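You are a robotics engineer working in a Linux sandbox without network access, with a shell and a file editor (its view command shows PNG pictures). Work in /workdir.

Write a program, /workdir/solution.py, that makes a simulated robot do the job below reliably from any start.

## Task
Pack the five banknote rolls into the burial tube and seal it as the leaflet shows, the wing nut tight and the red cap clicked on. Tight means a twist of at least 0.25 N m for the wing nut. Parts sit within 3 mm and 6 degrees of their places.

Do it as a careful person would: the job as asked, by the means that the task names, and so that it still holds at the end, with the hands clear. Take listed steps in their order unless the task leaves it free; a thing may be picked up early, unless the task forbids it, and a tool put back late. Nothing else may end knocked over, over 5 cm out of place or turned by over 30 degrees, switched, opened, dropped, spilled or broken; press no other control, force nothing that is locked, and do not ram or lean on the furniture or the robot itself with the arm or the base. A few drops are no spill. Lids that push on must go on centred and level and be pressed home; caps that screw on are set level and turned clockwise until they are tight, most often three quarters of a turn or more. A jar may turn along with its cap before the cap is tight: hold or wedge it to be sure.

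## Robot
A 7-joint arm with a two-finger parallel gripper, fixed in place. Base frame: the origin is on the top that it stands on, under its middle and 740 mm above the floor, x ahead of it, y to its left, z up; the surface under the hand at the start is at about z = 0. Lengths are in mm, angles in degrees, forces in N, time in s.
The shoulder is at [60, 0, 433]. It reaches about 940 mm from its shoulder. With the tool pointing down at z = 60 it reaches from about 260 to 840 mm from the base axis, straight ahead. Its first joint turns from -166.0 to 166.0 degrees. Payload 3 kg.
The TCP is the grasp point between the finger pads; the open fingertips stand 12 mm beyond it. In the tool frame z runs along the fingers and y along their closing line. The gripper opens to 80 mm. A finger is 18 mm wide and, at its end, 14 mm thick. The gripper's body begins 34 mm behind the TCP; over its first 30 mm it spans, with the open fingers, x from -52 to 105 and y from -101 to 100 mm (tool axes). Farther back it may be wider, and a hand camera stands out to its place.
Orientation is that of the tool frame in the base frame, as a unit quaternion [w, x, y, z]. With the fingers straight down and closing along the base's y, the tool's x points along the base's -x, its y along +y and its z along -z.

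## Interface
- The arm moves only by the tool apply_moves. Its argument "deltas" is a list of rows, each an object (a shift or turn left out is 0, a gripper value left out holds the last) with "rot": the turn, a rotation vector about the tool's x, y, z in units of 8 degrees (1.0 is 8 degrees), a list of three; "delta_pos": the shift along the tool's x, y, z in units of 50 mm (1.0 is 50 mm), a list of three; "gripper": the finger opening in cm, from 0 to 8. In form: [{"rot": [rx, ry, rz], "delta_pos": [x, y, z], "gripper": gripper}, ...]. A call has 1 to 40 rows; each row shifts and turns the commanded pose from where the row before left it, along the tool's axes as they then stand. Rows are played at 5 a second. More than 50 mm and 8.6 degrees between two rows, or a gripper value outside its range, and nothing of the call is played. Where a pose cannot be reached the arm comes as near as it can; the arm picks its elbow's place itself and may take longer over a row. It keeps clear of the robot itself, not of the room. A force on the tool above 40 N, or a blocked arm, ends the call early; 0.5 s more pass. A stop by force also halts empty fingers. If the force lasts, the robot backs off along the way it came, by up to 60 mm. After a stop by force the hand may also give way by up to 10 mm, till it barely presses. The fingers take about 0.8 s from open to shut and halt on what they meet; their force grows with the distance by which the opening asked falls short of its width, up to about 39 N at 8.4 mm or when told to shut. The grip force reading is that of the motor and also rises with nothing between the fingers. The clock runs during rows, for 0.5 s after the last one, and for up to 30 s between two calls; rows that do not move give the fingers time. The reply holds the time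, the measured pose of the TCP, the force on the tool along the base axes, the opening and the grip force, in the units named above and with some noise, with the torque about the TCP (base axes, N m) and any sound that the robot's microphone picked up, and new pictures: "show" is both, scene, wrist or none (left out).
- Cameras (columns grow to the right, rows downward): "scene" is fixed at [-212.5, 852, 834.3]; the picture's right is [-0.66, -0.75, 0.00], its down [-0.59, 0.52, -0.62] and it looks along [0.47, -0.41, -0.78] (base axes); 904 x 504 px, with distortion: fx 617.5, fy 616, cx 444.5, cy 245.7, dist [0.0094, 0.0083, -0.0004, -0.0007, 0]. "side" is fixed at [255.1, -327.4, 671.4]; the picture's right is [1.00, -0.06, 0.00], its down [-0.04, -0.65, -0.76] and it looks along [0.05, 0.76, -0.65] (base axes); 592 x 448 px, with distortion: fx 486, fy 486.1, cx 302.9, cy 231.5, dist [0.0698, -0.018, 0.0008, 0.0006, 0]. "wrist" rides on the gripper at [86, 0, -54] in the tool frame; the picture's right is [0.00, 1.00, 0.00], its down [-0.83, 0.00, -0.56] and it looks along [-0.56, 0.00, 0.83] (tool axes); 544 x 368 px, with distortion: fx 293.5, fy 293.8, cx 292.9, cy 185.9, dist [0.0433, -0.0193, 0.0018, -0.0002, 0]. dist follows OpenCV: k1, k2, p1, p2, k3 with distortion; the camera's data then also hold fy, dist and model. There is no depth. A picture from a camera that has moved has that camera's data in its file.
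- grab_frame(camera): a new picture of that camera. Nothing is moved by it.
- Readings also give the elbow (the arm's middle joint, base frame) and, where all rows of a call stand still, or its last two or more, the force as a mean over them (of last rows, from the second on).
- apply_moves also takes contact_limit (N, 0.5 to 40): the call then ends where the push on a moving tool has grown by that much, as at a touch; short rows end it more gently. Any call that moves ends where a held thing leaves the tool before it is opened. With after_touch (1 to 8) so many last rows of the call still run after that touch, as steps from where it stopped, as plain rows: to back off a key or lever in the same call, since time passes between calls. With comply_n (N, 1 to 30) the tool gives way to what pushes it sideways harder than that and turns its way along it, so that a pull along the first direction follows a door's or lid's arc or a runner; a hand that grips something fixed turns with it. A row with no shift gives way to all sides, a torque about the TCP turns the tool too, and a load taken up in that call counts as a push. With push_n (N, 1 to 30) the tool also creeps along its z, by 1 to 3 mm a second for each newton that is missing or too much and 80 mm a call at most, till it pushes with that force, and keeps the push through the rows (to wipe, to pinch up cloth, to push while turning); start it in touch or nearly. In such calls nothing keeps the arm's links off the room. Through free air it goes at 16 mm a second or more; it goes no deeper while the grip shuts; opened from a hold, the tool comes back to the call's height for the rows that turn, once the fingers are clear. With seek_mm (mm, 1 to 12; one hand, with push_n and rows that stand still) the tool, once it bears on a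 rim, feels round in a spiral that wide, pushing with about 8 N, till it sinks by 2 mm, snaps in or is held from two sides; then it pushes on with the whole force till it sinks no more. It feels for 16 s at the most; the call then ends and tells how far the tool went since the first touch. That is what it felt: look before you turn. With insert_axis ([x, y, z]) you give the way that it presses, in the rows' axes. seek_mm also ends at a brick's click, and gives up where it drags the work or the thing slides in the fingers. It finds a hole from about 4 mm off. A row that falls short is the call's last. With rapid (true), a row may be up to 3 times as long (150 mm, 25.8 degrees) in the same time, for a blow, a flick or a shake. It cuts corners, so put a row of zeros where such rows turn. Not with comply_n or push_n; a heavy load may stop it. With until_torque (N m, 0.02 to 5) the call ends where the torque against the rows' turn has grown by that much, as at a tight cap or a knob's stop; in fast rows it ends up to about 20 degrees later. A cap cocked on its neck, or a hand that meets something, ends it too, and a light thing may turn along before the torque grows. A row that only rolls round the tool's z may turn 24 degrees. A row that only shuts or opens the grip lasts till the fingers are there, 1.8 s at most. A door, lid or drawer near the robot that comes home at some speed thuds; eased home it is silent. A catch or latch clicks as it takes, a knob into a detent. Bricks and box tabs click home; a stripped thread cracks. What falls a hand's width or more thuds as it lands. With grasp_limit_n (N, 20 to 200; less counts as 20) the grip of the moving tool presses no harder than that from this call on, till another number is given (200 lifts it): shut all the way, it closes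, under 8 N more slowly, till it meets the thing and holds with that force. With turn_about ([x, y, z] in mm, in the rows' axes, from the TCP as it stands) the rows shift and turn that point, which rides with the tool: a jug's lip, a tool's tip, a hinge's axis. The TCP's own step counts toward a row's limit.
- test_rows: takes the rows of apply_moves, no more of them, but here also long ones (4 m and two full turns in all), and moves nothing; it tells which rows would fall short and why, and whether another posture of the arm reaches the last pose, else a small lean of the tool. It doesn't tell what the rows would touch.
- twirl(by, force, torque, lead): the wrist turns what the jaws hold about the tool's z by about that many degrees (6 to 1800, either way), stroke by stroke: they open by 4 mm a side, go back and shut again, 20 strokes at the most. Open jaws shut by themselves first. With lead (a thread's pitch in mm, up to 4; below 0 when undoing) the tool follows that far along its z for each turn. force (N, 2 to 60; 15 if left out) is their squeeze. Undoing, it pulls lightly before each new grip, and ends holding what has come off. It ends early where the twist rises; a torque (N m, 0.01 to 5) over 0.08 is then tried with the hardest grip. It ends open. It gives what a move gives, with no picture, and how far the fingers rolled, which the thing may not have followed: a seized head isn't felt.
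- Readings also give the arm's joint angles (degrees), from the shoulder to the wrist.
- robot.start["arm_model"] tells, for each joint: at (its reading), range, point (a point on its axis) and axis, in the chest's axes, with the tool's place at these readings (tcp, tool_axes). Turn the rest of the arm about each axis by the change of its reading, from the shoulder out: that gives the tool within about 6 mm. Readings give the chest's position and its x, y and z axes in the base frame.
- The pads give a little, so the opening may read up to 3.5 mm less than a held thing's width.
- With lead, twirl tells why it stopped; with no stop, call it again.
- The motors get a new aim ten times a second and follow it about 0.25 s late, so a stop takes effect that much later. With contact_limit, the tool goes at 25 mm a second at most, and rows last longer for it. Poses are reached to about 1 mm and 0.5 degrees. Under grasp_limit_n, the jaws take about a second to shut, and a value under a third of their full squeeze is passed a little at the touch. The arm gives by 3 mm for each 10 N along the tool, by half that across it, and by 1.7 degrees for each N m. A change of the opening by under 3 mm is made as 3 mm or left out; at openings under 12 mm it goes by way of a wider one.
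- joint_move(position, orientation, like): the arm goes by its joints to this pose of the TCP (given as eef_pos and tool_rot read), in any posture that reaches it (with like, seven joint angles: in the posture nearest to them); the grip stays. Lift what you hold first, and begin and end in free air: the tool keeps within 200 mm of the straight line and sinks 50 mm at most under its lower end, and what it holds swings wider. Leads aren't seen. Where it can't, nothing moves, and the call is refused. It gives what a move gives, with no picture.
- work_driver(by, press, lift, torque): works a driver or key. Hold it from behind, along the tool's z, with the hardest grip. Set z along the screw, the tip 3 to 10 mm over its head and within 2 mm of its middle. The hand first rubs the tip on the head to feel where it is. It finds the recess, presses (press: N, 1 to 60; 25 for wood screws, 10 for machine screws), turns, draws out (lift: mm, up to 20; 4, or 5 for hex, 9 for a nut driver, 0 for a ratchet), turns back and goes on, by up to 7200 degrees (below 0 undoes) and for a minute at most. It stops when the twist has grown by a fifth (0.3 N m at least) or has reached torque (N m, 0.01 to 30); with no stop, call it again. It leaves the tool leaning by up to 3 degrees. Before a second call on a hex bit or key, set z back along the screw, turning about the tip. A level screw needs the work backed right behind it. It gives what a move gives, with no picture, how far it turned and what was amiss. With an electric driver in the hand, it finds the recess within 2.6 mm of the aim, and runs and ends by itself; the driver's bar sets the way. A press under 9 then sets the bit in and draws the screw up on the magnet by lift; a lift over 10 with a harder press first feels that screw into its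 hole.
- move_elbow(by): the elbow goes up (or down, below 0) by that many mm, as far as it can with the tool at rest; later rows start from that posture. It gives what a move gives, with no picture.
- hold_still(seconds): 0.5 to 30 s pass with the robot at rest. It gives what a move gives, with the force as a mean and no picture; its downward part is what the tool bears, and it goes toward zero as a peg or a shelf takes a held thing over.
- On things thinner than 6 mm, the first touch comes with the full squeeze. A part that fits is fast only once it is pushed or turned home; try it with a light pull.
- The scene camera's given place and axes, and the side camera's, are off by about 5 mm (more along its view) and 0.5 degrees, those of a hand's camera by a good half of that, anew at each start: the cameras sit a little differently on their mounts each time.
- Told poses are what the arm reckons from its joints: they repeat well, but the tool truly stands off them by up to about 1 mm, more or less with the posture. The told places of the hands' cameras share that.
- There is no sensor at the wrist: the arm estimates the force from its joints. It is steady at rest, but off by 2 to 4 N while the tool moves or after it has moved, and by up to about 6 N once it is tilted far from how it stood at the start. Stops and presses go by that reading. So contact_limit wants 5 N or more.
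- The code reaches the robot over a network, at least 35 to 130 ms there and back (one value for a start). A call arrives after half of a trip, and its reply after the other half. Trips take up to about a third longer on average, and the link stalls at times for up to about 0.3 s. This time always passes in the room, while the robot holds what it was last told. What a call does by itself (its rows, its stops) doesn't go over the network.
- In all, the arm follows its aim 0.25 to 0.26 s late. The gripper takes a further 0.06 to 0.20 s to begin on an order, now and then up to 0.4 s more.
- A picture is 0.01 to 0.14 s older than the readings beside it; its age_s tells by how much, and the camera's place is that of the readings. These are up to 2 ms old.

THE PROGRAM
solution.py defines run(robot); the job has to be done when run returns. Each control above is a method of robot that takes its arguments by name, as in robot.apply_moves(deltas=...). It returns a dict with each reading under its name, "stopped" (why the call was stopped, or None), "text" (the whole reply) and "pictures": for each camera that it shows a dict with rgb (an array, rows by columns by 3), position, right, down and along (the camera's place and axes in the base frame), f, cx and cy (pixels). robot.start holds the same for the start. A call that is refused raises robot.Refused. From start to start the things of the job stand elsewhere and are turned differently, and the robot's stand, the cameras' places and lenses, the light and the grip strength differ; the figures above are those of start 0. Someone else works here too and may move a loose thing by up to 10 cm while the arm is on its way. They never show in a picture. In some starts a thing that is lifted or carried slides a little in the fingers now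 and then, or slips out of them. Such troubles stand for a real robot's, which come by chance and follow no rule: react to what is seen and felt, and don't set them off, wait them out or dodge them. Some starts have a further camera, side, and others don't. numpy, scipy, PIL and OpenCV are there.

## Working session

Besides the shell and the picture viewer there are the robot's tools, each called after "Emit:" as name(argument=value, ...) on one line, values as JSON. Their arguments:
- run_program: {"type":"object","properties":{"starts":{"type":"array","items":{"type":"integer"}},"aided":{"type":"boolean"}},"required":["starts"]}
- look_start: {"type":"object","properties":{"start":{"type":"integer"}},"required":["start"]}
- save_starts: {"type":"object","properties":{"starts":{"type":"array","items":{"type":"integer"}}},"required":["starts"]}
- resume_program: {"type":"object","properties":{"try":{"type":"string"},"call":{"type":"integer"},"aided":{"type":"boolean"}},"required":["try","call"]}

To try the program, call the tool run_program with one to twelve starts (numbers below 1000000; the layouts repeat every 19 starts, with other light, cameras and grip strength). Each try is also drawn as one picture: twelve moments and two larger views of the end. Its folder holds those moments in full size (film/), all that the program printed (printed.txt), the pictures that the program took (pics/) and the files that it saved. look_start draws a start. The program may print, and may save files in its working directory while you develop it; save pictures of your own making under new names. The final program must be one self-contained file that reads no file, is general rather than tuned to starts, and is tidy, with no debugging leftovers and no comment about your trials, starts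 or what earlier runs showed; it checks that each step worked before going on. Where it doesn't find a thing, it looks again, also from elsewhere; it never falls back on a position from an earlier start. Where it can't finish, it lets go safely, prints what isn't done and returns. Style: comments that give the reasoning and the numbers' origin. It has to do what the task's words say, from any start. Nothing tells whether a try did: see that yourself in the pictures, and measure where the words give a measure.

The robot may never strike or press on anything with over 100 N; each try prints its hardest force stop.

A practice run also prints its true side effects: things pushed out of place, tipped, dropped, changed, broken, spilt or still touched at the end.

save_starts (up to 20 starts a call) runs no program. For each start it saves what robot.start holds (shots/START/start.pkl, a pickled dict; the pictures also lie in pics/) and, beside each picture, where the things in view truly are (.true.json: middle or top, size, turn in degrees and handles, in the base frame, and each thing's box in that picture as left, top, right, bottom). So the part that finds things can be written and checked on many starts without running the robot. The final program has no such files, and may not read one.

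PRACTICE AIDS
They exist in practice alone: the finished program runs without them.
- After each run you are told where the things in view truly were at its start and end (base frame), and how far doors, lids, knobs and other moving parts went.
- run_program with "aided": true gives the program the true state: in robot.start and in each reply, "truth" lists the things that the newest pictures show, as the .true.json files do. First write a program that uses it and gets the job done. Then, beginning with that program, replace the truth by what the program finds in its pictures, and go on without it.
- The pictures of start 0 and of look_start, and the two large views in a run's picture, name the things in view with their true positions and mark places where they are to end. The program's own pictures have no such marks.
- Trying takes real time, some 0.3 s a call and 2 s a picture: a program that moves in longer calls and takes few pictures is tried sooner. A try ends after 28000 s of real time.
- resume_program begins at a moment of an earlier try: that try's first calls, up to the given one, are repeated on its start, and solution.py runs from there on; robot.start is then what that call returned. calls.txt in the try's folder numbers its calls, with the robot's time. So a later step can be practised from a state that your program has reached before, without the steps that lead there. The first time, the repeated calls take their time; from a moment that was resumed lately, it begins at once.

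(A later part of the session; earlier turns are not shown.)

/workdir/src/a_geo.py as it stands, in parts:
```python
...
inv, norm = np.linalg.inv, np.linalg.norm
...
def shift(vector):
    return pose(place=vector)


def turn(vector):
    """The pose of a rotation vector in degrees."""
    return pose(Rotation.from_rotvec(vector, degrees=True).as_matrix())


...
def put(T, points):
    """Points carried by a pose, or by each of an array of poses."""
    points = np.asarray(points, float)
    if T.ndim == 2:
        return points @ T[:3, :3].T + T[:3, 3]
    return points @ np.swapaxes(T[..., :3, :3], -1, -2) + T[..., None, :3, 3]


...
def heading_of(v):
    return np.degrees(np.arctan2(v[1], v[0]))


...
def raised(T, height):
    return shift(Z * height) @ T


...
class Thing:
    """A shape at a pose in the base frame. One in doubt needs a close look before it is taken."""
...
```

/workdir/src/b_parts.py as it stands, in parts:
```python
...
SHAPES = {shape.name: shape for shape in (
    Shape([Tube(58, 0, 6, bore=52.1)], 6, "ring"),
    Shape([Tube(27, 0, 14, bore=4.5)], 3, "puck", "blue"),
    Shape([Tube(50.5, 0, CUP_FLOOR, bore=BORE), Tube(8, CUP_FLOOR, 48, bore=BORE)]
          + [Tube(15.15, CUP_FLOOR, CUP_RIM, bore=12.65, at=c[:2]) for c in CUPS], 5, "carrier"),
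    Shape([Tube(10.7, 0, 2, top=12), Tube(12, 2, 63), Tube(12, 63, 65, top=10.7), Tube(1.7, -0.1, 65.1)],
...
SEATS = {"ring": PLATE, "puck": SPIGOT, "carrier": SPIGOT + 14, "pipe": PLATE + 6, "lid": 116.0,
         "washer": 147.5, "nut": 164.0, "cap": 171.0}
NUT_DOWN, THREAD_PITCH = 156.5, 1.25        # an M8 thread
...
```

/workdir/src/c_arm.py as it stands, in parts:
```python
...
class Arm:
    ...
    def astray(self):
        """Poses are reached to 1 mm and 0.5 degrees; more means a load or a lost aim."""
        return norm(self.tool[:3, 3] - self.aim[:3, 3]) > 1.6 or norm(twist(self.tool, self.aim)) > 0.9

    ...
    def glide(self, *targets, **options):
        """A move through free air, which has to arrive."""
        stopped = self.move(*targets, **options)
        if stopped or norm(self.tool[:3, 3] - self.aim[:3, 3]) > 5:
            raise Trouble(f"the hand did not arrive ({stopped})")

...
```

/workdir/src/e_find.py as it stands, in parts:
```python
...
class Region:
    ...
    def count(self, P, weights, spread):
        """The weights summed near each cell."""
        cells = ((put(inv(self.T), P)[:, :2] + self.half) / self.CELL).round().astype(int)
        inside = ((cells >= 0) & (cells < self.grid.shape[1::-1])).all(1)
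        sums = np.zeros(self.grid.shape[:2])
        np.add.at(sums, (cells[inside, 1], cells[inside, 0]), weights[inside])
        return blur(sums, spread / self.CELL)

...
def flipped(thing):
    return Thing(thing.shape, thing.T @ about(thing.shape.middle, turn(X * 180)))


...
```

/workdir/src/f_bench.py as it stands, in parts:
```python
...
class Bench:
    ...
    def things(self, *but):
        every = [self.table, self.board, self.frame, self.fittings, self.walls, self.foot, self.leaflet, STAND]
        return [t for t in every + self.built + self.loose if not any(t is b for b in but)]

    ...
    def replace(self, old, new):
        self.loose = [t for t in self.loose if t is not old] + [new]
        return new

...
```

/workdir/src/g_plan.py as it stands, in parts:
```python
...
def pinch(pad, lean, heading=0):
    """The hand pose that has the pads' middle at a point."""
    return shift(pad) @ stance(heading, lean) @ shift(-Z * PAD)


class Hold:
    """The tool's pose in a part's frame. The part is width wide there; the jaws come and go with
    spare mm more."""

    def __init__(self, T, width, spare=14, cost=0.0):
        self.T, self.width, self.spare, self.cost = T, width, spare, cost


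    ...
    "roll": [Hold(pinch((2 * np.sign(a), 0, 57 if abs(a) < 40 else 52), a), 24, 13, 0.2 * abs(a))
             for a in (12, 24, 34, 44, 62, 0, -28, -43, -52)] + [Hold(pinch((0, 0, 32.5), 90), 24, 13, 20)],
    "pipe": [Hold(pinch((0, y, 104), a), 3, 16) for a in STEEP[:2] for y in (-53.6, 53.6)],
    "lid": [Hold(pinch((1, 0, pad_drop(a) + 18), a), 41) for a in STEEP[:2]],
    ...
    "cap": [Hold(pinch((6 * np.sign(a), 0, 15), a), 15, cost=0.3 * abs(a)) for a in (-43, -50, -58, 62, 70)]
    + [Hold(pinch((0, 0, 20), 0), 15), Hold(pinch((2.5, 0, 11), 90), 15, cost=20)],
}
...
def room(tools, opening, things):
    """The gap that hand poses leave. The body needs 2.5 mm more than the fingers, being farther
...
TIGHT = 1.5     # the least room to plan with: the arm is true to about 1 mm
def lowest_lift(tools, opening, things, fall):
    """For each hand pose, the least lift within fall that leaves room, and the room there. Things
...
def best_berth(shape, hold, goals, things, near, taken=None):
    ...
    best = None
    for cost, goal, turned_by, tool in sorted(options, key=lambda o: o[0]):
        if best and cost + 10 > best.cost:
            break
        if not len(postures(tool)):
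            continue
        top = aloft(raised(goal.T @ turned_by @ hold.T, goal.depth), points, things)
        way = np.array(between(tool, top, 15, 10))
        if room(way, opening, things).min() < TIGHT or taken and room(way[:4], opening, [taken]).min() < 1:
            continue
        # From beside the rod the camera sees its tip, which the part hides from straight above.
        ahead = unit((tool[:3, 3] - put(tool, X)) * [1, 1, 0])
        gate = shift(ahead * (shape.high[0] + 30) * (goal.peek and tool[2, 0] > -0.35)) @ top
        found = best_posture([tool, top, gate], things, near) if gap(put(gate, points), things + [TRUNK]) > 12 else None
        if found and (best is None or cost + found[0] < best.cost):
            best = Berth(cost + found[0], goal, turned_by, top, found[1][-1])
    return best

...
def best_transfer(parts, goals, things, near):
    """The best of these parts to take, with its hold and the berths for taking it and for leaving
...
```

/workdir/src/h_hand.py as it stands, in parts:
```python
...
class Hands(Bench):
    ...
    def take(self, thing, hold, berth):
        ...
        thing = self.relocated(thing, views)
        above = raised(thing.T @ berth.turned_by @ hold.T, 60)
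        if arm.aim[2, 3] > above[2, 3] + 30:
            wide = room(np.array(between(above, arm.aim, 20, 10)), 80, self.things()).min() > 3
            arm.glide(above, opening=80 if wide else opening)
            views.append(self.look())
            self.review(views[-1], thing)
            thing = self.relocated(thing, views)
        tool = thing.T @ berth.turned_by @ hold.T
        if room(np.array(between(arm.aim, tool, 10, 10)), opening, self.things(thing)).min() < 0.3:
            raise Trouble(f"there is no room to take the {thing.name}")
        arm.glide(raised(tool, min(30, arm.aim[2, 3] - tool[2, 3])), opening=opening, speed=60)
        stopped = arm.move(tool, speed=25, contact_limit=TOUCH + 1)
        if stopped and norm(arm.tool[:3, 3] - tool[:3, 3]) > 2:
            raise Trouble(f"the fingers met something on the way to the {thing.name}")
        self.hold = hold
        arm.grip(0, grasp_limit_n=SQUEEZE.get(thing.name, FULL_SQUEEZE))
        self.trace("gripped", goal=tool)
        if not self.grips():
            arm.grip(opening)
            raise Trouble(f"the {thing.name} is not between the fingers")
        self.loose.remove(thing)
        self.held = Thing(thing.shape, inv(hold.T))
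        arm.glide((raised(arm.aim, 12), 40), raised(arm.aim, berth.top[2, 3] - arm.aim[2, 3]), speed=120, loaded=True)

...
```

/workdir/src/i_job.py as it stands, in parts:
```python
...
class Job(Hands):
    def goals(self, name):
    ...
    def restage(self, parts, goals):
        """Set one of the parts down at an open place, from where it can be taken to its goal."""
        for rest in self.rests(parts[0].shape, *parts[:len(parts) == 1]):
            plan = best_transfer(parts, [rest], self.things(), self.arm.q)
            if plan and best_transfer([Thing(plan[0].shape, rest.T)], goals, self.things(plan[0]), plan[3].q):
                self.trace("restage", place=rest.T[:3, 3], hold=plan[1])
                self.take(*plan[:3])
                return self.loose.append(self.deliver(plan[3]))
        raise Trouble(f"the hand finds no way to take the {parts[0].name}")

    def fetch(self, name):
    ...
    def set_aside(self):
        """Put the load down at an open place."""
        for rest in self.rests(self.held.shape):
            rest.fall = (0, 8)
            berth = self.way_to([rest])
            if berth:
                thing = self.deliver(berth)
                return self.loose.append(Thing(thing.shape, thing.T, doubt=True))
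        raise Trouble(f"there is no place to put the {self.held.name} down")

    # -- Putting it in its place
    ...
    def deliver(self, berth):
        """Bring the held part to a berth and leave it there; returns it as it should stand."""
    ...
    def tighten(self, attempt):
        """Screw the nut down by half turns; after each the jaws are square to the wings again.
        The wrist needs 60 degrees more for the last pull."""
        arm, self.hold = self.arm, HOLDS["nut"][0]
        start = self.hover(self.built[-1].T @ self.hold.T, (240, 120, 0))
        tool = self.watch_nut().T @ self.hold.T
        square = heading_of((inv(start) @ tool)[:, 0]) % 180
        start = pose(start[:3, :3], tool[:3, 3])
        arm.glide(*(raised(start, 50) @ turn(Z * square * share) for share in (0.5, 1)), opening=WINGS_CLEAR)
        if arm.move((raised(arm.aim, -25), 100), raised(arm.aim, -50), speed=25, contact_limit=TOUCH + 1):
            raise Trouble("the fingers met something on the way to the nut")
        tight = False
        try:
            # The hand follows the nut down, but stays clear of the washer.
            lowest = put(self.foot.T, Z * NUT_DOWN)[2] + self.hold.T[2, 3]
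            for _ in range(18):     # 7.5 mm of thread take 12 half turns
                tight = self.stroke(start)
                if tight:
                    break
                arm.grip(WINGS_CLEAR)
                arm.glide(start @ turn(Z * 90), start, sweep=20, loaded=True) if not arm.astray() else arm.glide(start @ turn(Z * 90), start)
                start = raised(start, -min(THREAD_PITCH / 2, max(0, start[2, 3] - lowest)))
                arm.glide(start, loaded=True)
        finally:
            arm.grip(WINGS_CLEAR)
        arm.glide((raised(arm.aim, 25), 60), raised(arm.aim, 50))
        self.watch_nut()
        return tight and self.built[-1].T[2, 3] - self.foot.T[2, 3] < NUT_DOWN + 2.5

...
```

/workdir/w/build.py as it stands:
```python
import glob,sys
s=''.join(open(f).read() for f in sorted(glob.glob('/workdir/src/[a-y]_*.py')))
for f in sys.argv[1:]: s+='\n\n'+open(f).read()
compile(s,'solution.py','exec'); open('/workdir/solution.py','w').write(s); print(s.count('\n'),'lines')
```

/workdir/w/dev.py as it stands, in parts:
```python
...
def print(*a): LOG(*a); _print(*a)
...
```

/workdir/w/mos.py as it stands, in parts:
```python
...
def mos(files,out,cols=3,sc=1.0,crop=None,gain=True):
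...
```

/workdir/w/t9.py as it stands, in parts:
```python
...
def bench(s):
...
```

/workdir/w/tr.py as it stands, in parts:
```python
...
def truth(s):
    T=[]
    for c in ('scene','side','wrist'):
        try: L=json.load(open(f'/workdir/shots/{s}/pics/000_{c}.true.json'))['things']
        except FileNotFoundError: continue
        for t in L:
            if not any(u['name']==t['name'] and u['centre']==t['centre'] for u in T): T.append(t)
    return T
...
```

View /workdir/start0/pics/000_scene.png

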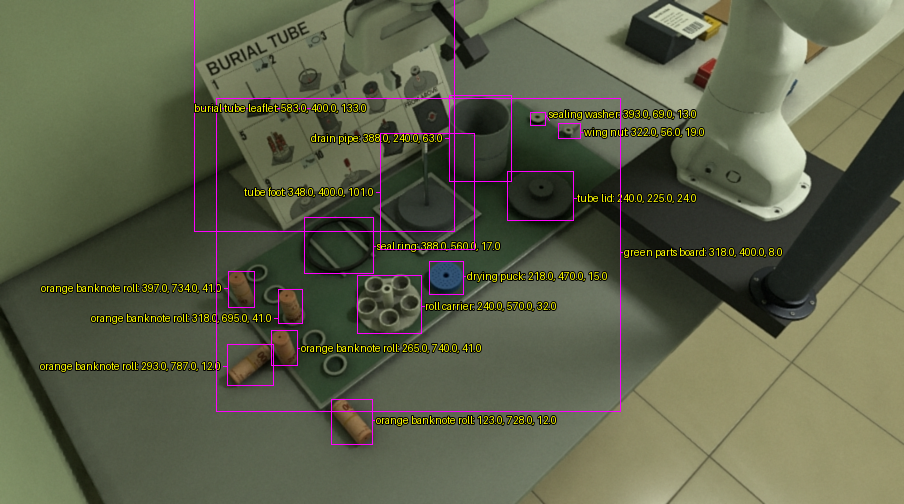

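```bash
cd /workdir && cat w/mock.py; cat w/mos.py; cat w/tr.py; ls /tmp/mock3 | tail -30 | tr '\n' ' '; python3 - <<'E'
import sys; sys.path.insert(0,'w')
import cv2,glob
from mos import mos
mos([cv2.imread(f) for f in sorted(glob.glob('/tmp/mock3/v*.png')) if 398<=int(f.split('/v')[1][:3])<=419 and 'stack' not in f],4)
E
```

```text
# kinematic stand-in for smoke tests: python3 w/mock.py START [dev files]
exec(open('/workdir/w/t9.py').read().split("if __name__")[0])
COL=dict(ring=(45,45,45),puck=(80,115,170),carrier=(150,150,130),roll=(190,142,100),pipe=(130,135,135),lid=(95,98,98),washer=(160,160,150),nut=(170,170,160),cap=(170,40,40))
@lru_cache(None)
def faces(shape):
    F=[]
    for s in shape.solids:
        if isinstance(s,Tube):
            a=np.linspace(0,2*np.pi,29); o=np.c_[np.cos(a),np.sin(a),0*a]; C=lambda r,z:np.r_[s.at,z]+r*o
            zs=np.linspace(s.z0,s.z1,int((s.z1-s.z0)/25)+2)
            L=[C(s.bore,s.z0)]+[C(s.radius_at(z),z) for z in zs]+[C(s.bore,z) for z in zs[::-1]]
            for A,B in zip(L,L[1:]): F+=[[A[i],A[i+1],B[i+1],B[i]] for i in range(28)]
        else:
            h=ConvexHull(s.corners)
            for t,e in zip(h.simplices,h.equations):
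                p=s.corners[t]; p=p if np.cross(p[1]-p[0],p[2]-p[0])@e[:3]>0 else p[::-1]; F.append([p[0],p[1],p[2],p[2]])
    return np.array(F)
class Mock:
    class Refused(Exception): pass
    def __init__(s,n):
        s.b=bench(n); s.start=tr.start(n); s.q=np.array(s.start['joint angles']); s.T=s.b.arm.tool.copy(); s.w=80.; s.held=None; s.clock=0; s.rng=np.random.default_rng(n); s.cam=s.b.camera; s.least=(9,''); s.n=0; s.slip=float(os.environ.get('SLIP',0)); s.turned=0
        s.L=s.b.loose; B=s.b.board.T
        for k in range(5-sum(t.name=='roll' for t in s.L)): s.L.append(Thing(SHAPES['roll'],B@shift([-110+55*(4-k),295,8])))
        for k,nm in enumerate(set(SHAPES)-{t.name for t in s.L}): s.L.append(Thing(SHAPES[nm],B@shift([-60+70*k,-265,8])))
    def picture(s):
        p=dict(s.start['pictures']['wrist']); C=s.T@s.cam; p.update(position=C[:3,3],right=C[:3,0],down=C[:3,1],along=C[:3,2]); v=View(p); b=s.b
        im=np.full((368*2,544*2,3),(110,110,102),np.uint8); P=lambda x:((v.pixels(x)*2+.5).clip(-4000,4000)*8).astype(np.int32)
        def rect(hx,hy,z,x,c):
            g=put(b.board.T,np.concatenate([np.linspace(a,e,30) for a,e in rectangle(hx,hy,z,x)])); cv2.fillPoly(im,[P(g[(g-v.eye)@v.T[:3,2]>20])],c,8,3) if ((g-v.eye)@v.T[:3,2]>20).sum()>2 else 0
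        rect(150,350,8,0,(150,150,140)); rect(144,344,8,0,(70,105,72)); rect(68.6,68.6,16,30,(180,180,165)); rect(60.8,60.8,16,30,(80,82,82))
        items=[(t,COL[t.name]) for t in s.L]+[(b.fittings,(170,170,160)),(Thing(Shape(FOOT.solids[1:]),b.foot.T) if not hasattr(s,'ft') else s.ft,(105,108,108)),(b.leaflet,(200,200,185))]; s.ft=items[-2][0]
        items.append((Thing(Shape(fingers(s.w)),s.T),(70,70,70)))
        F=np.concatenate([put(t.T,faces(t.shape)) for t,c in items]); c=np.concatenate([np.tile(c,(len(faces(t.shape)),1)) for t,c in items])
        N=unit(np.cross(F[:,2]-F[:,0],F[:,3]-F[:,1])); M=F.mean(1); k=((N*(v.eye-M)).sum(1)>0)&(((F-v.eye)@v.T[:3,2]).min(1)>15)
        F,c,N,M=F[k],c[k],N[k],M[k]; c=c*(.65+.35*N@unit(np.array([.3,.4,1.])))[:,None]*(1+.002*M[:,2:].clip(0,60)); U=P(F)
        for i in np.argsort(-F[:,:,2].max(1)*-3-norm(M-v.eye,axis=1)): cv2.fillConvexPoly(im,U[i],c[i].tolist(),8,3)
        p['rgb']=(blur(cv2.resize(im,None,fx=.5,fy=.5,interpolation=cv2.INTER_AREA).astype(np.float32),.6)+s.rng.normal(0,1.5,(368,544,3))).clip(0,255).astype(np.uint8); return p
    def reply(s,show=None,stopped=None):
        x,y,z,w=Rotation.from_matrix(s.T[:3,:3]).as_quat(); s.n+=1
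        return {'eef_pos':s.T[:3,3].copy(),'tool_rot':[w,x,y,z],'width':s.w,'joint angles':s.q,'force':[0,0,0],'torque':[0,0,max(0,s.turned-2160)*.02+s.rng.normal()*.1],'grasp_force':0,'clock':s.clock,'stopped':stopped,'text':'','pictures':{'wrist':s.picture()} if show else {},
          'truth':[dict(name=t.name,centre=t.middle,tilt=round(tilt_of(t.T))) for t in s.L]}
    def go(s,T,q):
        s.T,s.q=T,q
        if s.held is not None: s.L[s.held[0]]=Thing(s.L[s.held[0]].shape,T@s.held[1])
        b=s.b; fixed=[b.table,b.board,b.frame,b.fittings,b.walls,b.foot,b.leaflet,STAND]
        g=min(gap(put(T,HAND_BODY),fixed+s.L,far=5),gap(put(T,finger_points(round(s.w))),fixed,far=5),arm_gap(q,fixed)+8)
        if g<0.3 and s.least[1]!=s.n: print(f'  !! call {s.n+1} gap {g:.1f}'); s.least=(g,s.n)
    def drop(s):
        i=s.held[0]; t=s.L[i]; s.held=None; b=s.b; off=t.T[:2,3]-b.foot.T[:2,3]; R=t.T[:3,:3]; R=swing(R[:,2],Z)[:3,:3]@R if tilt_of(t.T)<40 else R
        if norm(off)<3: s.L[i]=Thing(t.shape,pose(R,put(b.foot.T,Z*(SEATS[t.name]-(t.name=='nut')*min(7.5,s.turned/288)))))
        elif t.name=='roll' and norm(off)<40: s.L[i]=Thing(t.shape,pose(R,np.r_[t.T[:2,3],50]))
        else: t=Thing(t.shape,pose(R,t.T[:3,3])); s.L[i]=t.moved(shift(Z*(b.level(t.middle)-t.skin[:,2].min())))
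    def apply_moves(s,deltas,show=None,**o):
        assert 1<=len(deltas)<=40
        for r in deltas:
            s.clock+=.2
            if 'gripper' in r:
                w=r['gripper']*10; assert 0<=w<=80
                if s.held is not None and w>s.w: s.drop()
                if s.held is None:
                    ys=np.arange(-s.w/2,s.w/2+.1,.25); G=np.array([(x,y,z) for y in ys for x in(-6,0,6) for z in(-1,4,9,11)]); old=s.w; s.w=w
                    for i,t in enumerate(s.L):
                        k=t.shape.distance(put(inv(t.T)@s.T,G))<0
                        if k.any() and np.ptp(G[k,1])>w+1: s.w=float(np.ptp(G[k,1])); s.held=(i,shift([0,-(G[k,1].max()+G[k,1].min())/2,0])@inv(s.T)@t.T)
            d=np.array(r.get('delta_pos',[0,0,0]))*50; a=np.array(r.get('rot',[0,0,0]))*8; assert norm(d)<=50 and (norm(a)<=8.6 or norm(a[:2])+norm(d)<.5 and norm(a)<=24),(d,a)
            T=s.T@shift(d)@turn(a)
            if s.held is not None and 'contact_limit' in o and put(T@s.held[1],s.L[s.held[0]].shape.skin)[:,2].min()<s.b.level(T[:3,3])-.3: return s.reply(show,'contact')
            if 'contact_limit' in o and s.w<1 and T[2,3]<213.9: return s.reply(show,'contact')
            s.go(T,follow(s.q[None],[T])[0,-1])
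            if s.held is not None and s.L[s.held[0]].name=='nut' and norm(d)<.5 and a[2]>1:
                s.turned+=a[2]
                if 'until_torque' in o and (s.turned>2175 or s.rng.random()<.01): return s.reply(show,'torque')
            if s.held is not None and d@T[2,:3]>10 and s.rng.random()<s.slip: s.drop(); s.w=0.; return s.reply(show,'the held thing left the tool')
        return s.reply(show)
    def joint_move(s,position,orientation,like):
        for q in np.linspace(s.q,like,8): s.go(frames(q)[6],q)
        s.clock+=2; return s.reply()
os.makedirs(f'/tmp/mock{sys.argv[1]}',exist_ok=True); os.chdir(f'/tmp/mock{sys.argv[1]}'); os.system('rm -f *')
for f in sys.argv[2:]: exec(compile(open('/workdir/'+f).read(),f,'exec'))
m=Mock(int(sys.argv[1])); t0=time.time(); run(m); print('end',m.n,'calls',round(time.time()-t0),'s',[(t.name,*put(inv(m.b.foot.T),t.T[:3,3]).round().tolist()) for t in m.L])
import cv2,sys,glob,numpy as np
def mos(files,out,cols=3,sc=1.0,crop=None,gain=True):
    ims=[]
    for f in files:
        im=cv2.imread(f) if isinstance(f,str) else f
        if crop: im=im[crop[1]:crop[3],crop[0]:crop[2]]
        im=cv2.resize(im,None,fx=sc,fy=sc,interpolation=cv2.INTER_CUBIC)
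        if gain: im=(255*(im/255.)**.7).astype(np.uint8)
        if isinstance(f,str): cv2.putText(im,f.split('/')[-1][:-4],(3,14),0,.5,(0,255,255),1)
        ims.append(im)
    h=max(i.shape[0] for i in ims); w=max(i.shape[1] for i in ims)
    rows=(len(ims)+cols-1)//cols
    M=np.zeros((rows*h,cols*w,3),np.uint8)
    for k,i in enumerate(ims): M[k//cols*h:k//cols*h+i.shape[0],k%cols*w:k%cols*w+i.shape[1]]=i
    cv2.imwrite(out,M)
if __name__=='__main__':
    import argparse
    p=argparse.ArgumentParser(); p.add_argument('f',nargs='+'); p.add_argument('-c',type=int,default=3); p.add_argument('-s',type=float,default=1); p.add_argument('-o',default='/workdir/w/m.png'); p.add_argument('-r',type=int,nargs=4)
    a=p.parse_args(); mos(a.f,a.o,a.c,a.s,a.r)
import json,pickle,sys,numpy as np
def truth(s):
    T=[]
    for c in ('scene','side','wrist'):
        try: L=json.load(open(f'/workdir/shots/{s}/pics/000_{c}.true.json'))['things']
        except FileNotFoundError: continue
        for t in L:
            if not any(u['name']==t['name'] and u['centre']==t['centre'] for u in T): T.append(t)
    return T
def start(s): return pickle.load(open(f'/workdir/shots/{s}/start.pkl','rb'))
if __name__=='__main__':
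  for s in range(19):
    T=truth(s); d=start(s)
    print('==',s,d['eef_pos'],d['tool_rot'],d['chest position'],[ (c,np.round(p['position']).tolist()) for c,p in d['pictures'].items() if c!='wrist'])
    print('; '.join(f"{t['name'].split()[-1]}{[int(x) for x in t['centre']]} y{int(t['yaw'])}"+(f" t{t['tilt']}" if t['tilt'] else '') for t in sorted(T,key=lambda t:t['name'].split()[-1])))
v293_relocated.png v299_inhand.png v306_relocated.png v308_relocated.png v315_inhand.png v315_stack.png v317_inhand.png v317_stack.png v322_placed.png v322_stack.png v324_nut.png v324_stack.png v395_nut.png v395_stack.png v398_ends.png v398_examined.png v400_ends.png v400_examined.png v403_relocated.png v405_relocated.png v412_inhand.png v412_stack.png v414_inhand.png v414_stack.png v419_placed.png v419_stack.png v421_placed.png v421_stack.png v423_placed.png v423_stack.png Traceback (most recent call last):
  File "<stdin>", line 4, in <module>
  File "/workdir/w/mos.py", line 15, in mos
    cv2.imwrite(out,M)
    ~~~~~~~~~~~^^^^^^^
cv2.error: OpenCV(4.12.0) :-1: error: (-5:Bad argument) in function 'imwrite'
> Overload resolution failed:
>  - Expected 'filename' to be a str or path-like object
>  - Expected 'filename' to be a str or path-like object
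```

View /workdir/w/m.png

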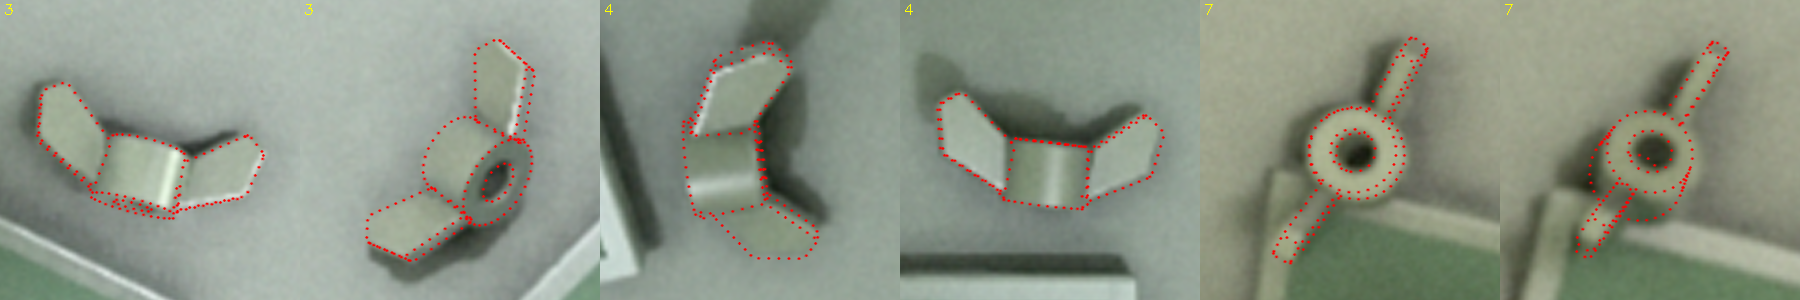

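```bash
cd /workdir && cat > w/t18.py <<'E'
exec(open('/workdir/w/t9.py').read().split("if __name__")[0])
def LEAN(h): return round(float(np.degrees(np.arctan2(h.T[2,0],-h.T[2,2]))))
class Done(Exception): pass
def plan(b,parts,goals):
    t0=time.time(); p=best_transfer(parts,goals,b.things(),b.arm.q)
    if p: return f'{LEAN(p[1])} c{p[2].cost:.0f}/{p[3].cost:.0f} {time.time()-t0:.0f}s'
    def take(part,hold,berth): raise Done(f'RESTAGE {LEAN(hold)} c{berth.cost:.0f}')
    b.take=take
    try: b.restage(parts,goals)
    except (Done,Trouble) as e: return f'{e} {time.time()-t0:.0f}s'
if __name__=='__main__':
  for s in map(int,sys.argv[1:]):
    b=bench(s); b.__class__=Job; C=[t for t in b.loose if t.name=='cap']
    if not C: print(s,'no cap'); continue
    b.built=[Thing(SHAPES[x],b.foot.T@shift(Z*SEATS[x])) for x in ('ring','puck','carrier','pipe','lid','washer')]+[Thing(SHAPES['nut'],b.foot.T@shift(Z*NUT_DOWN))]
    o=f'{s} {put(inv(b.board.T),C[0].middle).round()} hd{heading_of((inv(b.board.T)@C[0].T)[:,2]):.0f} leaflet? '
    for c in (C[0],flipped(C[0])):
        b.loose=[c]; o+=plan(b,[c],b.goals('cap'))+' | '
    print(o,flush=True)
E
export OMP_NUM_THREADS=1 OPENBLAS_NUM_THREADS=1; (python3 w/t18.py 0 1 2 3 4 5 6 7 8 > /tmp/a.txt 2>&1 &  python3 w/t18.py 9 10 11 12 13 14 15 16 17 18 > /tmp/b.txt 2>&1; wait); cat /tmp/a.txt /tmp/b.txt; python3 - <<'E'
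import sys; sys.path.insert(0,'/workdir/w')
import tr
for s in (1,4,12,13):
    print(s,[(t['name'],t['centre'],t['yaw'],t.get('size')) for t in tr.truth(s) if any(k in t['name'] for k in ('cap','leaflet','foot'))])
E
```

```text
0 [ 132. -289.   15.] hd-75 leaflet? -43 c27/26 2s | RESTAGE 90 c12 2s | 
1 [  41. -392.    7.] hd136 leaflet? 70 c16/23 1s | -58 c17/22 2s | 
2 [ 146. -323.   15.] hd-12 leaflet? -58 c35/22 1s | 70 c30/24 2s | 
3 [ 115. -343.   15.] hd-100 leaflet? -50 c26/25 2s | 62 c28/21 1s | 
4 [-109. -385.    7.] hd89 leaflet? 70 c54/29 2s | -50 c22/25 2s | 
5 [  48. -347.   15.] hd-19 leaflet? -50 c30/19 2s | 70 c41/27 2s | 
6 [  -1. -347.   15.] hd107 leaflet? -43 c56/32 2s | -43 c27/25 1s | 
7 [ -25. -340.   15.] hd-11 leaflet? -43 c19/24 2s | 70 c92/43 0s | 
8 [  31. -349.   15.] hd89 leaflet? -43 c33/26 2s | -43 c33/26 2s | 
9 [ 148. -304.   15.] hd-142 leaflet? -50 c31/27 2s | 70 c54/21 1s | 
10 [ -12. -322.   15.] hd-62 leaflet? -43 c15/23 2s | 70 c56/32 2s | 
11 [-132. -336.   15.] hd114 leaflet? 70 c57/32 1s | -43 c18/24 2s | 
12 [ 162. -265.    7.] hd90 leaflet? the hand finds no way to take the cap 1s | the hand finds no way to take the cap 1s | 
13 [ -53. -395.    7.] hd38 leaflet? 70 c26/19 2s | 62 c33/20 2s | 
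14 [ 136. -318.   15.] hd-7 leaflet? 62 c31/23 1s | 70 c35/28 2s | 
15 [  87. -334.   15.] hd40 leaflet? -58 c16/23 2s | -43 c42/30 2s | 
16 [ 117. -345.   15.] hd116 leaflet? 70 c18/22 1s | -58 c21/23 1s | 
17 [  31. -339.   15.] hd-147 leaflet? -43 c40/29 2s | -43 c30/20 1s | 
18 [-120. -334.   15.] hd156 leaflet? -43 c47/32 1s | -43 c22/21 1s | 
1 [('rod cap', [-58.0, -566.0, 8.0], 1.0, [15.0, 15.0, 23.0]), ('burial tube leaflet', [377.0, -447.0, 133.0], -135.0, [420.0, 193.0, 265.0]), ('tube foot', [211.0, -281.0, 101.0], -135.0, [120.0, 120.0, 186.0])]
4 [('rod cap', [209.0, -385.0, 7.0], -1.0, [15.0, 15.0, 23.0]), ('burial tube leaflet', [583.0, 0.0, 133.0], -90.0, [420.0, 193.0, 265.0]), ('tube foot', [348.0, 0.0, 101.0], -90.0, [120.0, 120.0, 186.0])]
12 [('rod cap', [480.0, -265.0, 7.0], 0.0, [15.0, 15.0, 23.0]), ('burial tube leaflet', [582.0, 17.0, 133.0], -89.0, [420.0, 193.0, 265.0]), ('tube foot', [348.0, 0.0, 101.0], -90.0, [120.0, 120.0, 186.0])]
13 [('rod cap', [265.0, -595.0, 8.0], -52.0, [15.0, 15.0, 23.0]), ('burial tube leaflet', [583.0, -200.0, 133.0], -90.0, [420.0, 193.0, 265.0]), ('tube foot', [348.0, -200.0, 101.0], -90.0, [120.0, 120.0, 186.0])]
```

```bash
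cd /workdir && python3 - <<'E'
import re
def sub(f,a,b):
    s=open(f).read(); assert s.count(a)==1,(f,a,s.count(a)); open(f,'w').write(s.replace(a,b))
g='src/g_plan.py'; h='src/h_hand.py'; j='src/i_job.py'
sub(g,'''             for a in (12, 24, 34, 44, 62, 0, -28, -43, -52)] + [Hold(pinch((0, 0, 32.5), 90), 24, 13, 20)],''',
'''             for a in (12, 24, 34, 44, 62, 0, -28, -43, -52)]
    + [Hold(pinch((x, 0, 32.5), 90), 24, 13, 20 + 3 * x) for x in (0, 5)] + [Hold(endwise(32.5, 2), 65, 13, 60)],''')
sub(g,'''    + [Hold(pinch((0, 0, 20), 0), 15), Hold(pinch((2.5, 0, 11), 90), 15, cost=20)],''',
'''    + [Hold(pinch((0, 0, 20), 0), 15), Hold(pinch((2.5, 0, 11), 90), 15, cost=20), Hold(endwise(11.5, 2.5), 23, cost=30)],''')
sub(g,'''class Hold:''','''def endwise(middle, above):
    """The hand pose that has the pads on the two ends of a lying part, so far above its axis."""
    return shift(Z * middle) @ turn(X * 90) @ pinch(Z * above, 0)


class Hold:''')
sub(g,'''        if room(way, opening, things).min() < TIGHT or taken and room(way[:4], opening, [taken]).min() < 1:
            continue''','''        if min(room(way, opening, things).min(), room(tool[None], hold.width, things)[0] + 1) < TIGHT:
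            continue
        if taken and room(way[:4], opening, [taken]).min() < 1:
            continue''')
sub(h,'''        tool = thing.T @ berth.turned_by @ hold.T
        if room(''','''        tool = thing.T @ berth.turned_by @ hold.T
        if room(tool[None], opening, self.things(thing))[0] < 0.8:
            tool = raised(tool, lowest_lift(tool[None], opening, self.things(thing), (0, 1.5))[0][0])
        if room(''')
sub(h,'''        self.held = Thing(thing.shape, inv(hold.T))''','''        self.held = Thing(thing.shape, inv(tool) @ thing.T @ berth.turned_by)''')
sub(j,'''                arm.glide(start @ turn(Z * 90), start, sweep=20, loaded=True) if not arm.astray() else arm.glide(start @ turn(Z * 90), start)
''','''                arm.glide(start @ turn(Z * 90), start, sweep=8 if arm.astray() else 20)
''')
sub(j,'''                return self.loose.append(self.deliver(plan[3]))
''','''                self.loose.append(self.deliver(plan[3]))
                return
''')
sub(j,'''                return self.loose.append(Thing(thing.shape, thing.T, doubt=True))
''','''                self.loose.append(Thing(thing.shape, thing.T, doubt=True))
                return
''')
E
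grep -n "def finger_points" -B2 -A8 src/c_arm.py; export OMP_NUM_THREADS=1 OPENBLAS_NUM_THREADS=1; python3 w/t18.py 12 0 4 && python3 w/build.py w/dev.py
```

```text
58-
59-@lru_cache(maxsize=None)
60:def finger_points(opening):
61-    return np.concatenate([lattice(block, 5.0) for block in fingers(opening)])
62-
63-
64-def hand_points(opening):
65-    return np.concatenate([HAND_BODY, finger_points(round(opening * 2) / 2)])
66-
67-
68-def frames(q):
12 [ 162. -265.    7.] hd90 leaflet? RESTAGE 0 c18 2s | RESTAGE 0 c42 2s | 
0 [ 132. -289.   15.] hd-75 leaflet? -43 c27/26 2s | RESTAGE 90 c12 2s | 
4 [-109. -385.    7.] hd89 leaflet? 70 c54/29 1s | -50 c22/25 1s | 
2020 lines
```

Emit:
run_program(starts=[12,9,4])

```text
start 12: the program ran to its end; ended at 1470 s after 594 calls; force stops 0; side effects: none; picture: runs/016_start12/film.png
truly, at the start (base frame, mm): seal ring middle [388.0, 160.0, 17.0], turned -90.0 degrees; drying puck middle [218.0, 70.0, 15.0], turned -90.0 degrees; roll carrier middle [240.0, 170.0, 32.0], turned -90.0 degrees; orange banknote roll middle [208.0, 296.0, 41.0], turned 88.0 degrees; orange banknote roll middle [286.0, 394.0, 12.0], turned 0.0 degrees; orange banknote roll middle [342.0, 318.0, 41.0], turned -40.0 degrees; orange banknote roll middle [196.0, 344.0, 41.0], turned 3.0 degrees; orange banknote roll middle [440.0, 342.0, 41.0], turned -27.0 degrees; drain pipe middle [388.0, -160.0, 63.0], turned -90.0 degrees; tube lid middle [240.0, -175.0, 24.0], turned -90.0 degrees; sealing washer middle [413.0, -295.0, 13.0], turned -90.0 degrees; wing nut middle [393.0, -349.0, 19.0], turned -113.0 degrees; rod cap middle [480.0, -265.0, 7.0], turned 0.0 degrees; burial tube leaflet middle [582.0, 17.0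, 133.0], turned -89.0 degrees; tube foot middle [348.0, 0.0, 101.0], turned -90.0 degrees
truly, at the end (base frame, mm): seal ring middle [349.0, 0.0, 21.0], turned -130.0 degrees; drying puck middle [349.0, 0.0, 39.0], turned -100.0 degrees; roll carrier middle [349.0, 0.0, 70.0], turned -89.0 degrees; orange banknote roll middle [321.0, -22.0, 83.0], turned -51.0 degrees; orange banknote roll middle [384.0, 0.0, 83.0], turned 144.0 degrees; orange banknote roll middle [360.0, 34.0, 83.0], turned -69.0 degrees; orange banknote roll middle [320.0, 19.0, 83.0], turned 34.0 degrees; orange banknote roll middle [361.0, -33.0, 83.0], turned -86.0 degrees; drain pipe middle [348.0, 0.0, 79.0], turned -71.0 degrees; tube lid middle [349.0, 1.0, 140.0], turned -59.0 degrees; sealing washer middle [349.0, 0.0, 161.0], turned -40.0 degrees; wing nut middle [317.0, 3.0, 160.0], turned -7.0 degrees; rod cap middle [480.0, -265.0, 7.0], turned 0.0 degrees; burial tube leaflet middle [582.0, 17.0, 133.0], turned -89.0 degrees; tube foot middle [349.0, 0.0, 101.0], turned -90.0 degrees; green parts board middle [318.0, 0.0, 8.0], turned -90.0 degrees
The nut is not yet as it should be.
Trouble with the nut: the hand finds no way to take the nut.
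Trouble with the nut: the nut is nowhere to be seen.
Trouble with the nut: the nut is not where it was.
Trouble with the nut: the hand finds no way to take the nut.
Trouble with the nut: the hand finds no way to take the nut.
Trouble with the nut: the nut is not where it was.
Stopped: seven attempts with the nut failed. Not done: put the nut on, tighten the nut, put the cap on, click the cap home.

start 9: the program ran to its end; ended at 875 s after 441 calls; force stops 0; side effects: none; picture: runs/016_start9/film.png
truly, at the start (base frame, mm): seal ring middle [388.0, 160.0, 17.0], turned -90.0 degrees; drying puck middle [218.0, 70.0, 15.0], turned -90.0 degrees; roll carrier middle [240.0, 170.0, 32.0], turned -90.0 degrees; orange banknote roll middle [367.0, 341.0, 41.0], turned 82.0 degrees; orange banknote roll middle [191.0, 340.0, 41.0], turned 172.0 degrees; orange banknote roll middle [448.0, 342.0, 41.0], turned -77.0 degrees; orange banknote roll middle [312.0, 400.0, 12.0], turned 177.0 degrees; orange banknote roll middle [208.0, 295.0, 41.0], turned -90.0 degrees; drain pipe middle [395.0, -186.0, 63.0], turned 11.0 degrees; tube lid middle [240.0, -175.0, 24.0], turned -90.0 degrees; sealing washer middle [313.0, -338.0, 13.0], turned -41.0 degrees; wing nut middle [366.0, -327.0, 19.0], turned 89.0 degrees; rod cap middle [466.0, -304.0, 16.0], turned 128.0 degrees; burial tube leaflet middle [583.0, 0.0, 133.0], turned -90.0 degrees; tube foot middle [348.0, 0.0, 101.0], turned -90.0 degrees; green parts board middle [318.0, 0.0, 8.0], turned -90.0 degrees
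truly, at the end (base frame, mm): seal ring middle [348.0, 0.0, 21.0], turned -132.0 degrees; drying puck middle [348.0, 0.0, 39.0], turned -100.0 degrees; roll carrier middle [348.0, 0.0, 70.0], turned -93.0 degrees; orange banknote roll middle [361.0, 32.0, 83.0], turned 59.0 degrees; orange banknote roll middle [320.0, 22.0, 83.0], turned -162.0 degrees; orange banknote roll middle [356.0, -34.0, 83.0], turned -136.0 degrees; orange banknote roll middle [383.0, -2.0, 83.0], turned -75.0 degrees; orange banknote roll middle [319.0, -19.0, 83.0], turned 127.0 degrees; drain pipe middle [348.0, 0.0, 79.0], turned 9.0 degrees; tube lid middle [347.0, 0.0, 140.0], turned -51.0 degrees; sealing washer middle [348.0, 0.0, 160.0], turned 4.0 degrees; wing nut middle [348.0, 0.0, 176.0], turned 42.0 degrees; rod cap middle [348.0, 0.0, 197.0], turned 30.0 degrees; tube foot middle [348.0, 0.0, 101.0], turned -90.0 degrees; green parts board middle [318.0, 0.0, 8.0], turned -90.0 degrees; burial tube leaflet middle [583.0, 0.0, 133.0], turned -90.0 degrees
   #390 SOUND ['heard: snap']
The cap is not yet as it should be.
The cap is not yet as it should be.
The cap is not yet as it should be.
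The cap is not yet as it should be.
The cap is not yet as it should be.
The cap is not yet as it should be.
The cap is not yet as it should be.
Stopped: seven attempts with the cap failed. Not done: click the cap home.

start 4: the program ran to its end; ended at 875 s after 451 calls; force stops 0; side effects: none; picture: runs/016_start4/film.png
truly, at the start (base frame, mm): seal ring middle [388.0, 160.0, 17.0], turned -90.0 degrees; drying puck middle [226.0, -51.0, 15.0], turned 175.0 degrees; roll carrier middle [240.0, 170.0, 32.0], turned -90.0 degrees; orange banknote roll middle [286.0, 392.0, 12.0], turned -8.0 degrees; orange banknote roll middle [373.0, 295.0, 41.0], turned -90.0 degrees; orange banknote roll middle [318.0, 295.0, 41.0], turned -90.0 degrees; orange banknote roll middle [361.0, 349.0, 41.0], turned -147.0 degrees; orange banknote roll middle [377.0, 398.0, 12.0], turned 2.0 degrees; drain pipe middle [375.0, -185.0, 63.0], turned 9.0 degrees; tube lid middle [240.0, -175.0, 24.0], turned -90.0 degrees; sealing washer middle [387.0, -295.0, 13.0], turned -113.0 degrees; wing nut middle [495.0, -330.0, 9.0], turned 85.0 degrees; rod cap middle [209.0, -385.0, 7.0], turned -1.0 degrees; burial tube leaflet middle [583.0, 0.0, 133.0], turned -90.0 degrees; tube foot middle [348.0, 0.0, 101.0], turned -90.0 degrees; green parts board middle [318.0, 0.0, 8.0], turned -90.0 degrees
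truly, at the end (base frame, mm): seal ring middle [348.0, 1.0, 21.0], turned -130.0 degrees; drying puck middle [348.0, 0.0, 39.0], turned 55.0 degrees; roll carrier middle [349.0, 1.0, 70.0], turned -87.0 degrees; orange banknote roll middle [361.0, -32.0, 83.0], turned 99.0 degrees; orange banknote roll middle [358.0, 34.0, 83.0], turned -107.0 degrees; orange banknote roll middle [321.0, -21.0, 83.0], turned 93.0 degrees; orange banknote roll middle [319.0, 20.0, 83.0], turned -105.0 degrees; orange banknote roll middle [384.0, 2.0, 83.0], turned 79.0 degrees; drain pipe middle [348.0, 0.0, 79.0], turned 36.0 degrees; tube lid middle [349.0, 0.0, 140.0], turned -51.0 degrees; sealing washer middle [348.0, 0.0, 160.0], turned -77.0 degrees; wing nut middle [348.0, 0.0, 176.0], turned -178.0 degrees; rod cap middle [348.0, 0.0, 197.0], turned 170.0 degrees; tube foot middle [348.0, 0.0, 101.0], turned -90.0 degrees; green parts board middle [318.0, 0.0, 8.0], turned -90.0 degrees; burial tube leaflet middle [583.0, 0.0, 133.0], turned -90.0 degrees
Trouble with the nut: the hand finds no way to take the nut.
   #390 SOUND ['heard: snap']
The cap is not yet as it should be.
The cap is not yet as it should be.
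The cap is not yet as it should be.
The cap is not yet as it should be.
The cap is not yet as it should be.
The cap is not yet as it should be.
The cap is not yet as it should be.
Stopped: seven attempts with the cap failed. Not done: click the cap home.
```

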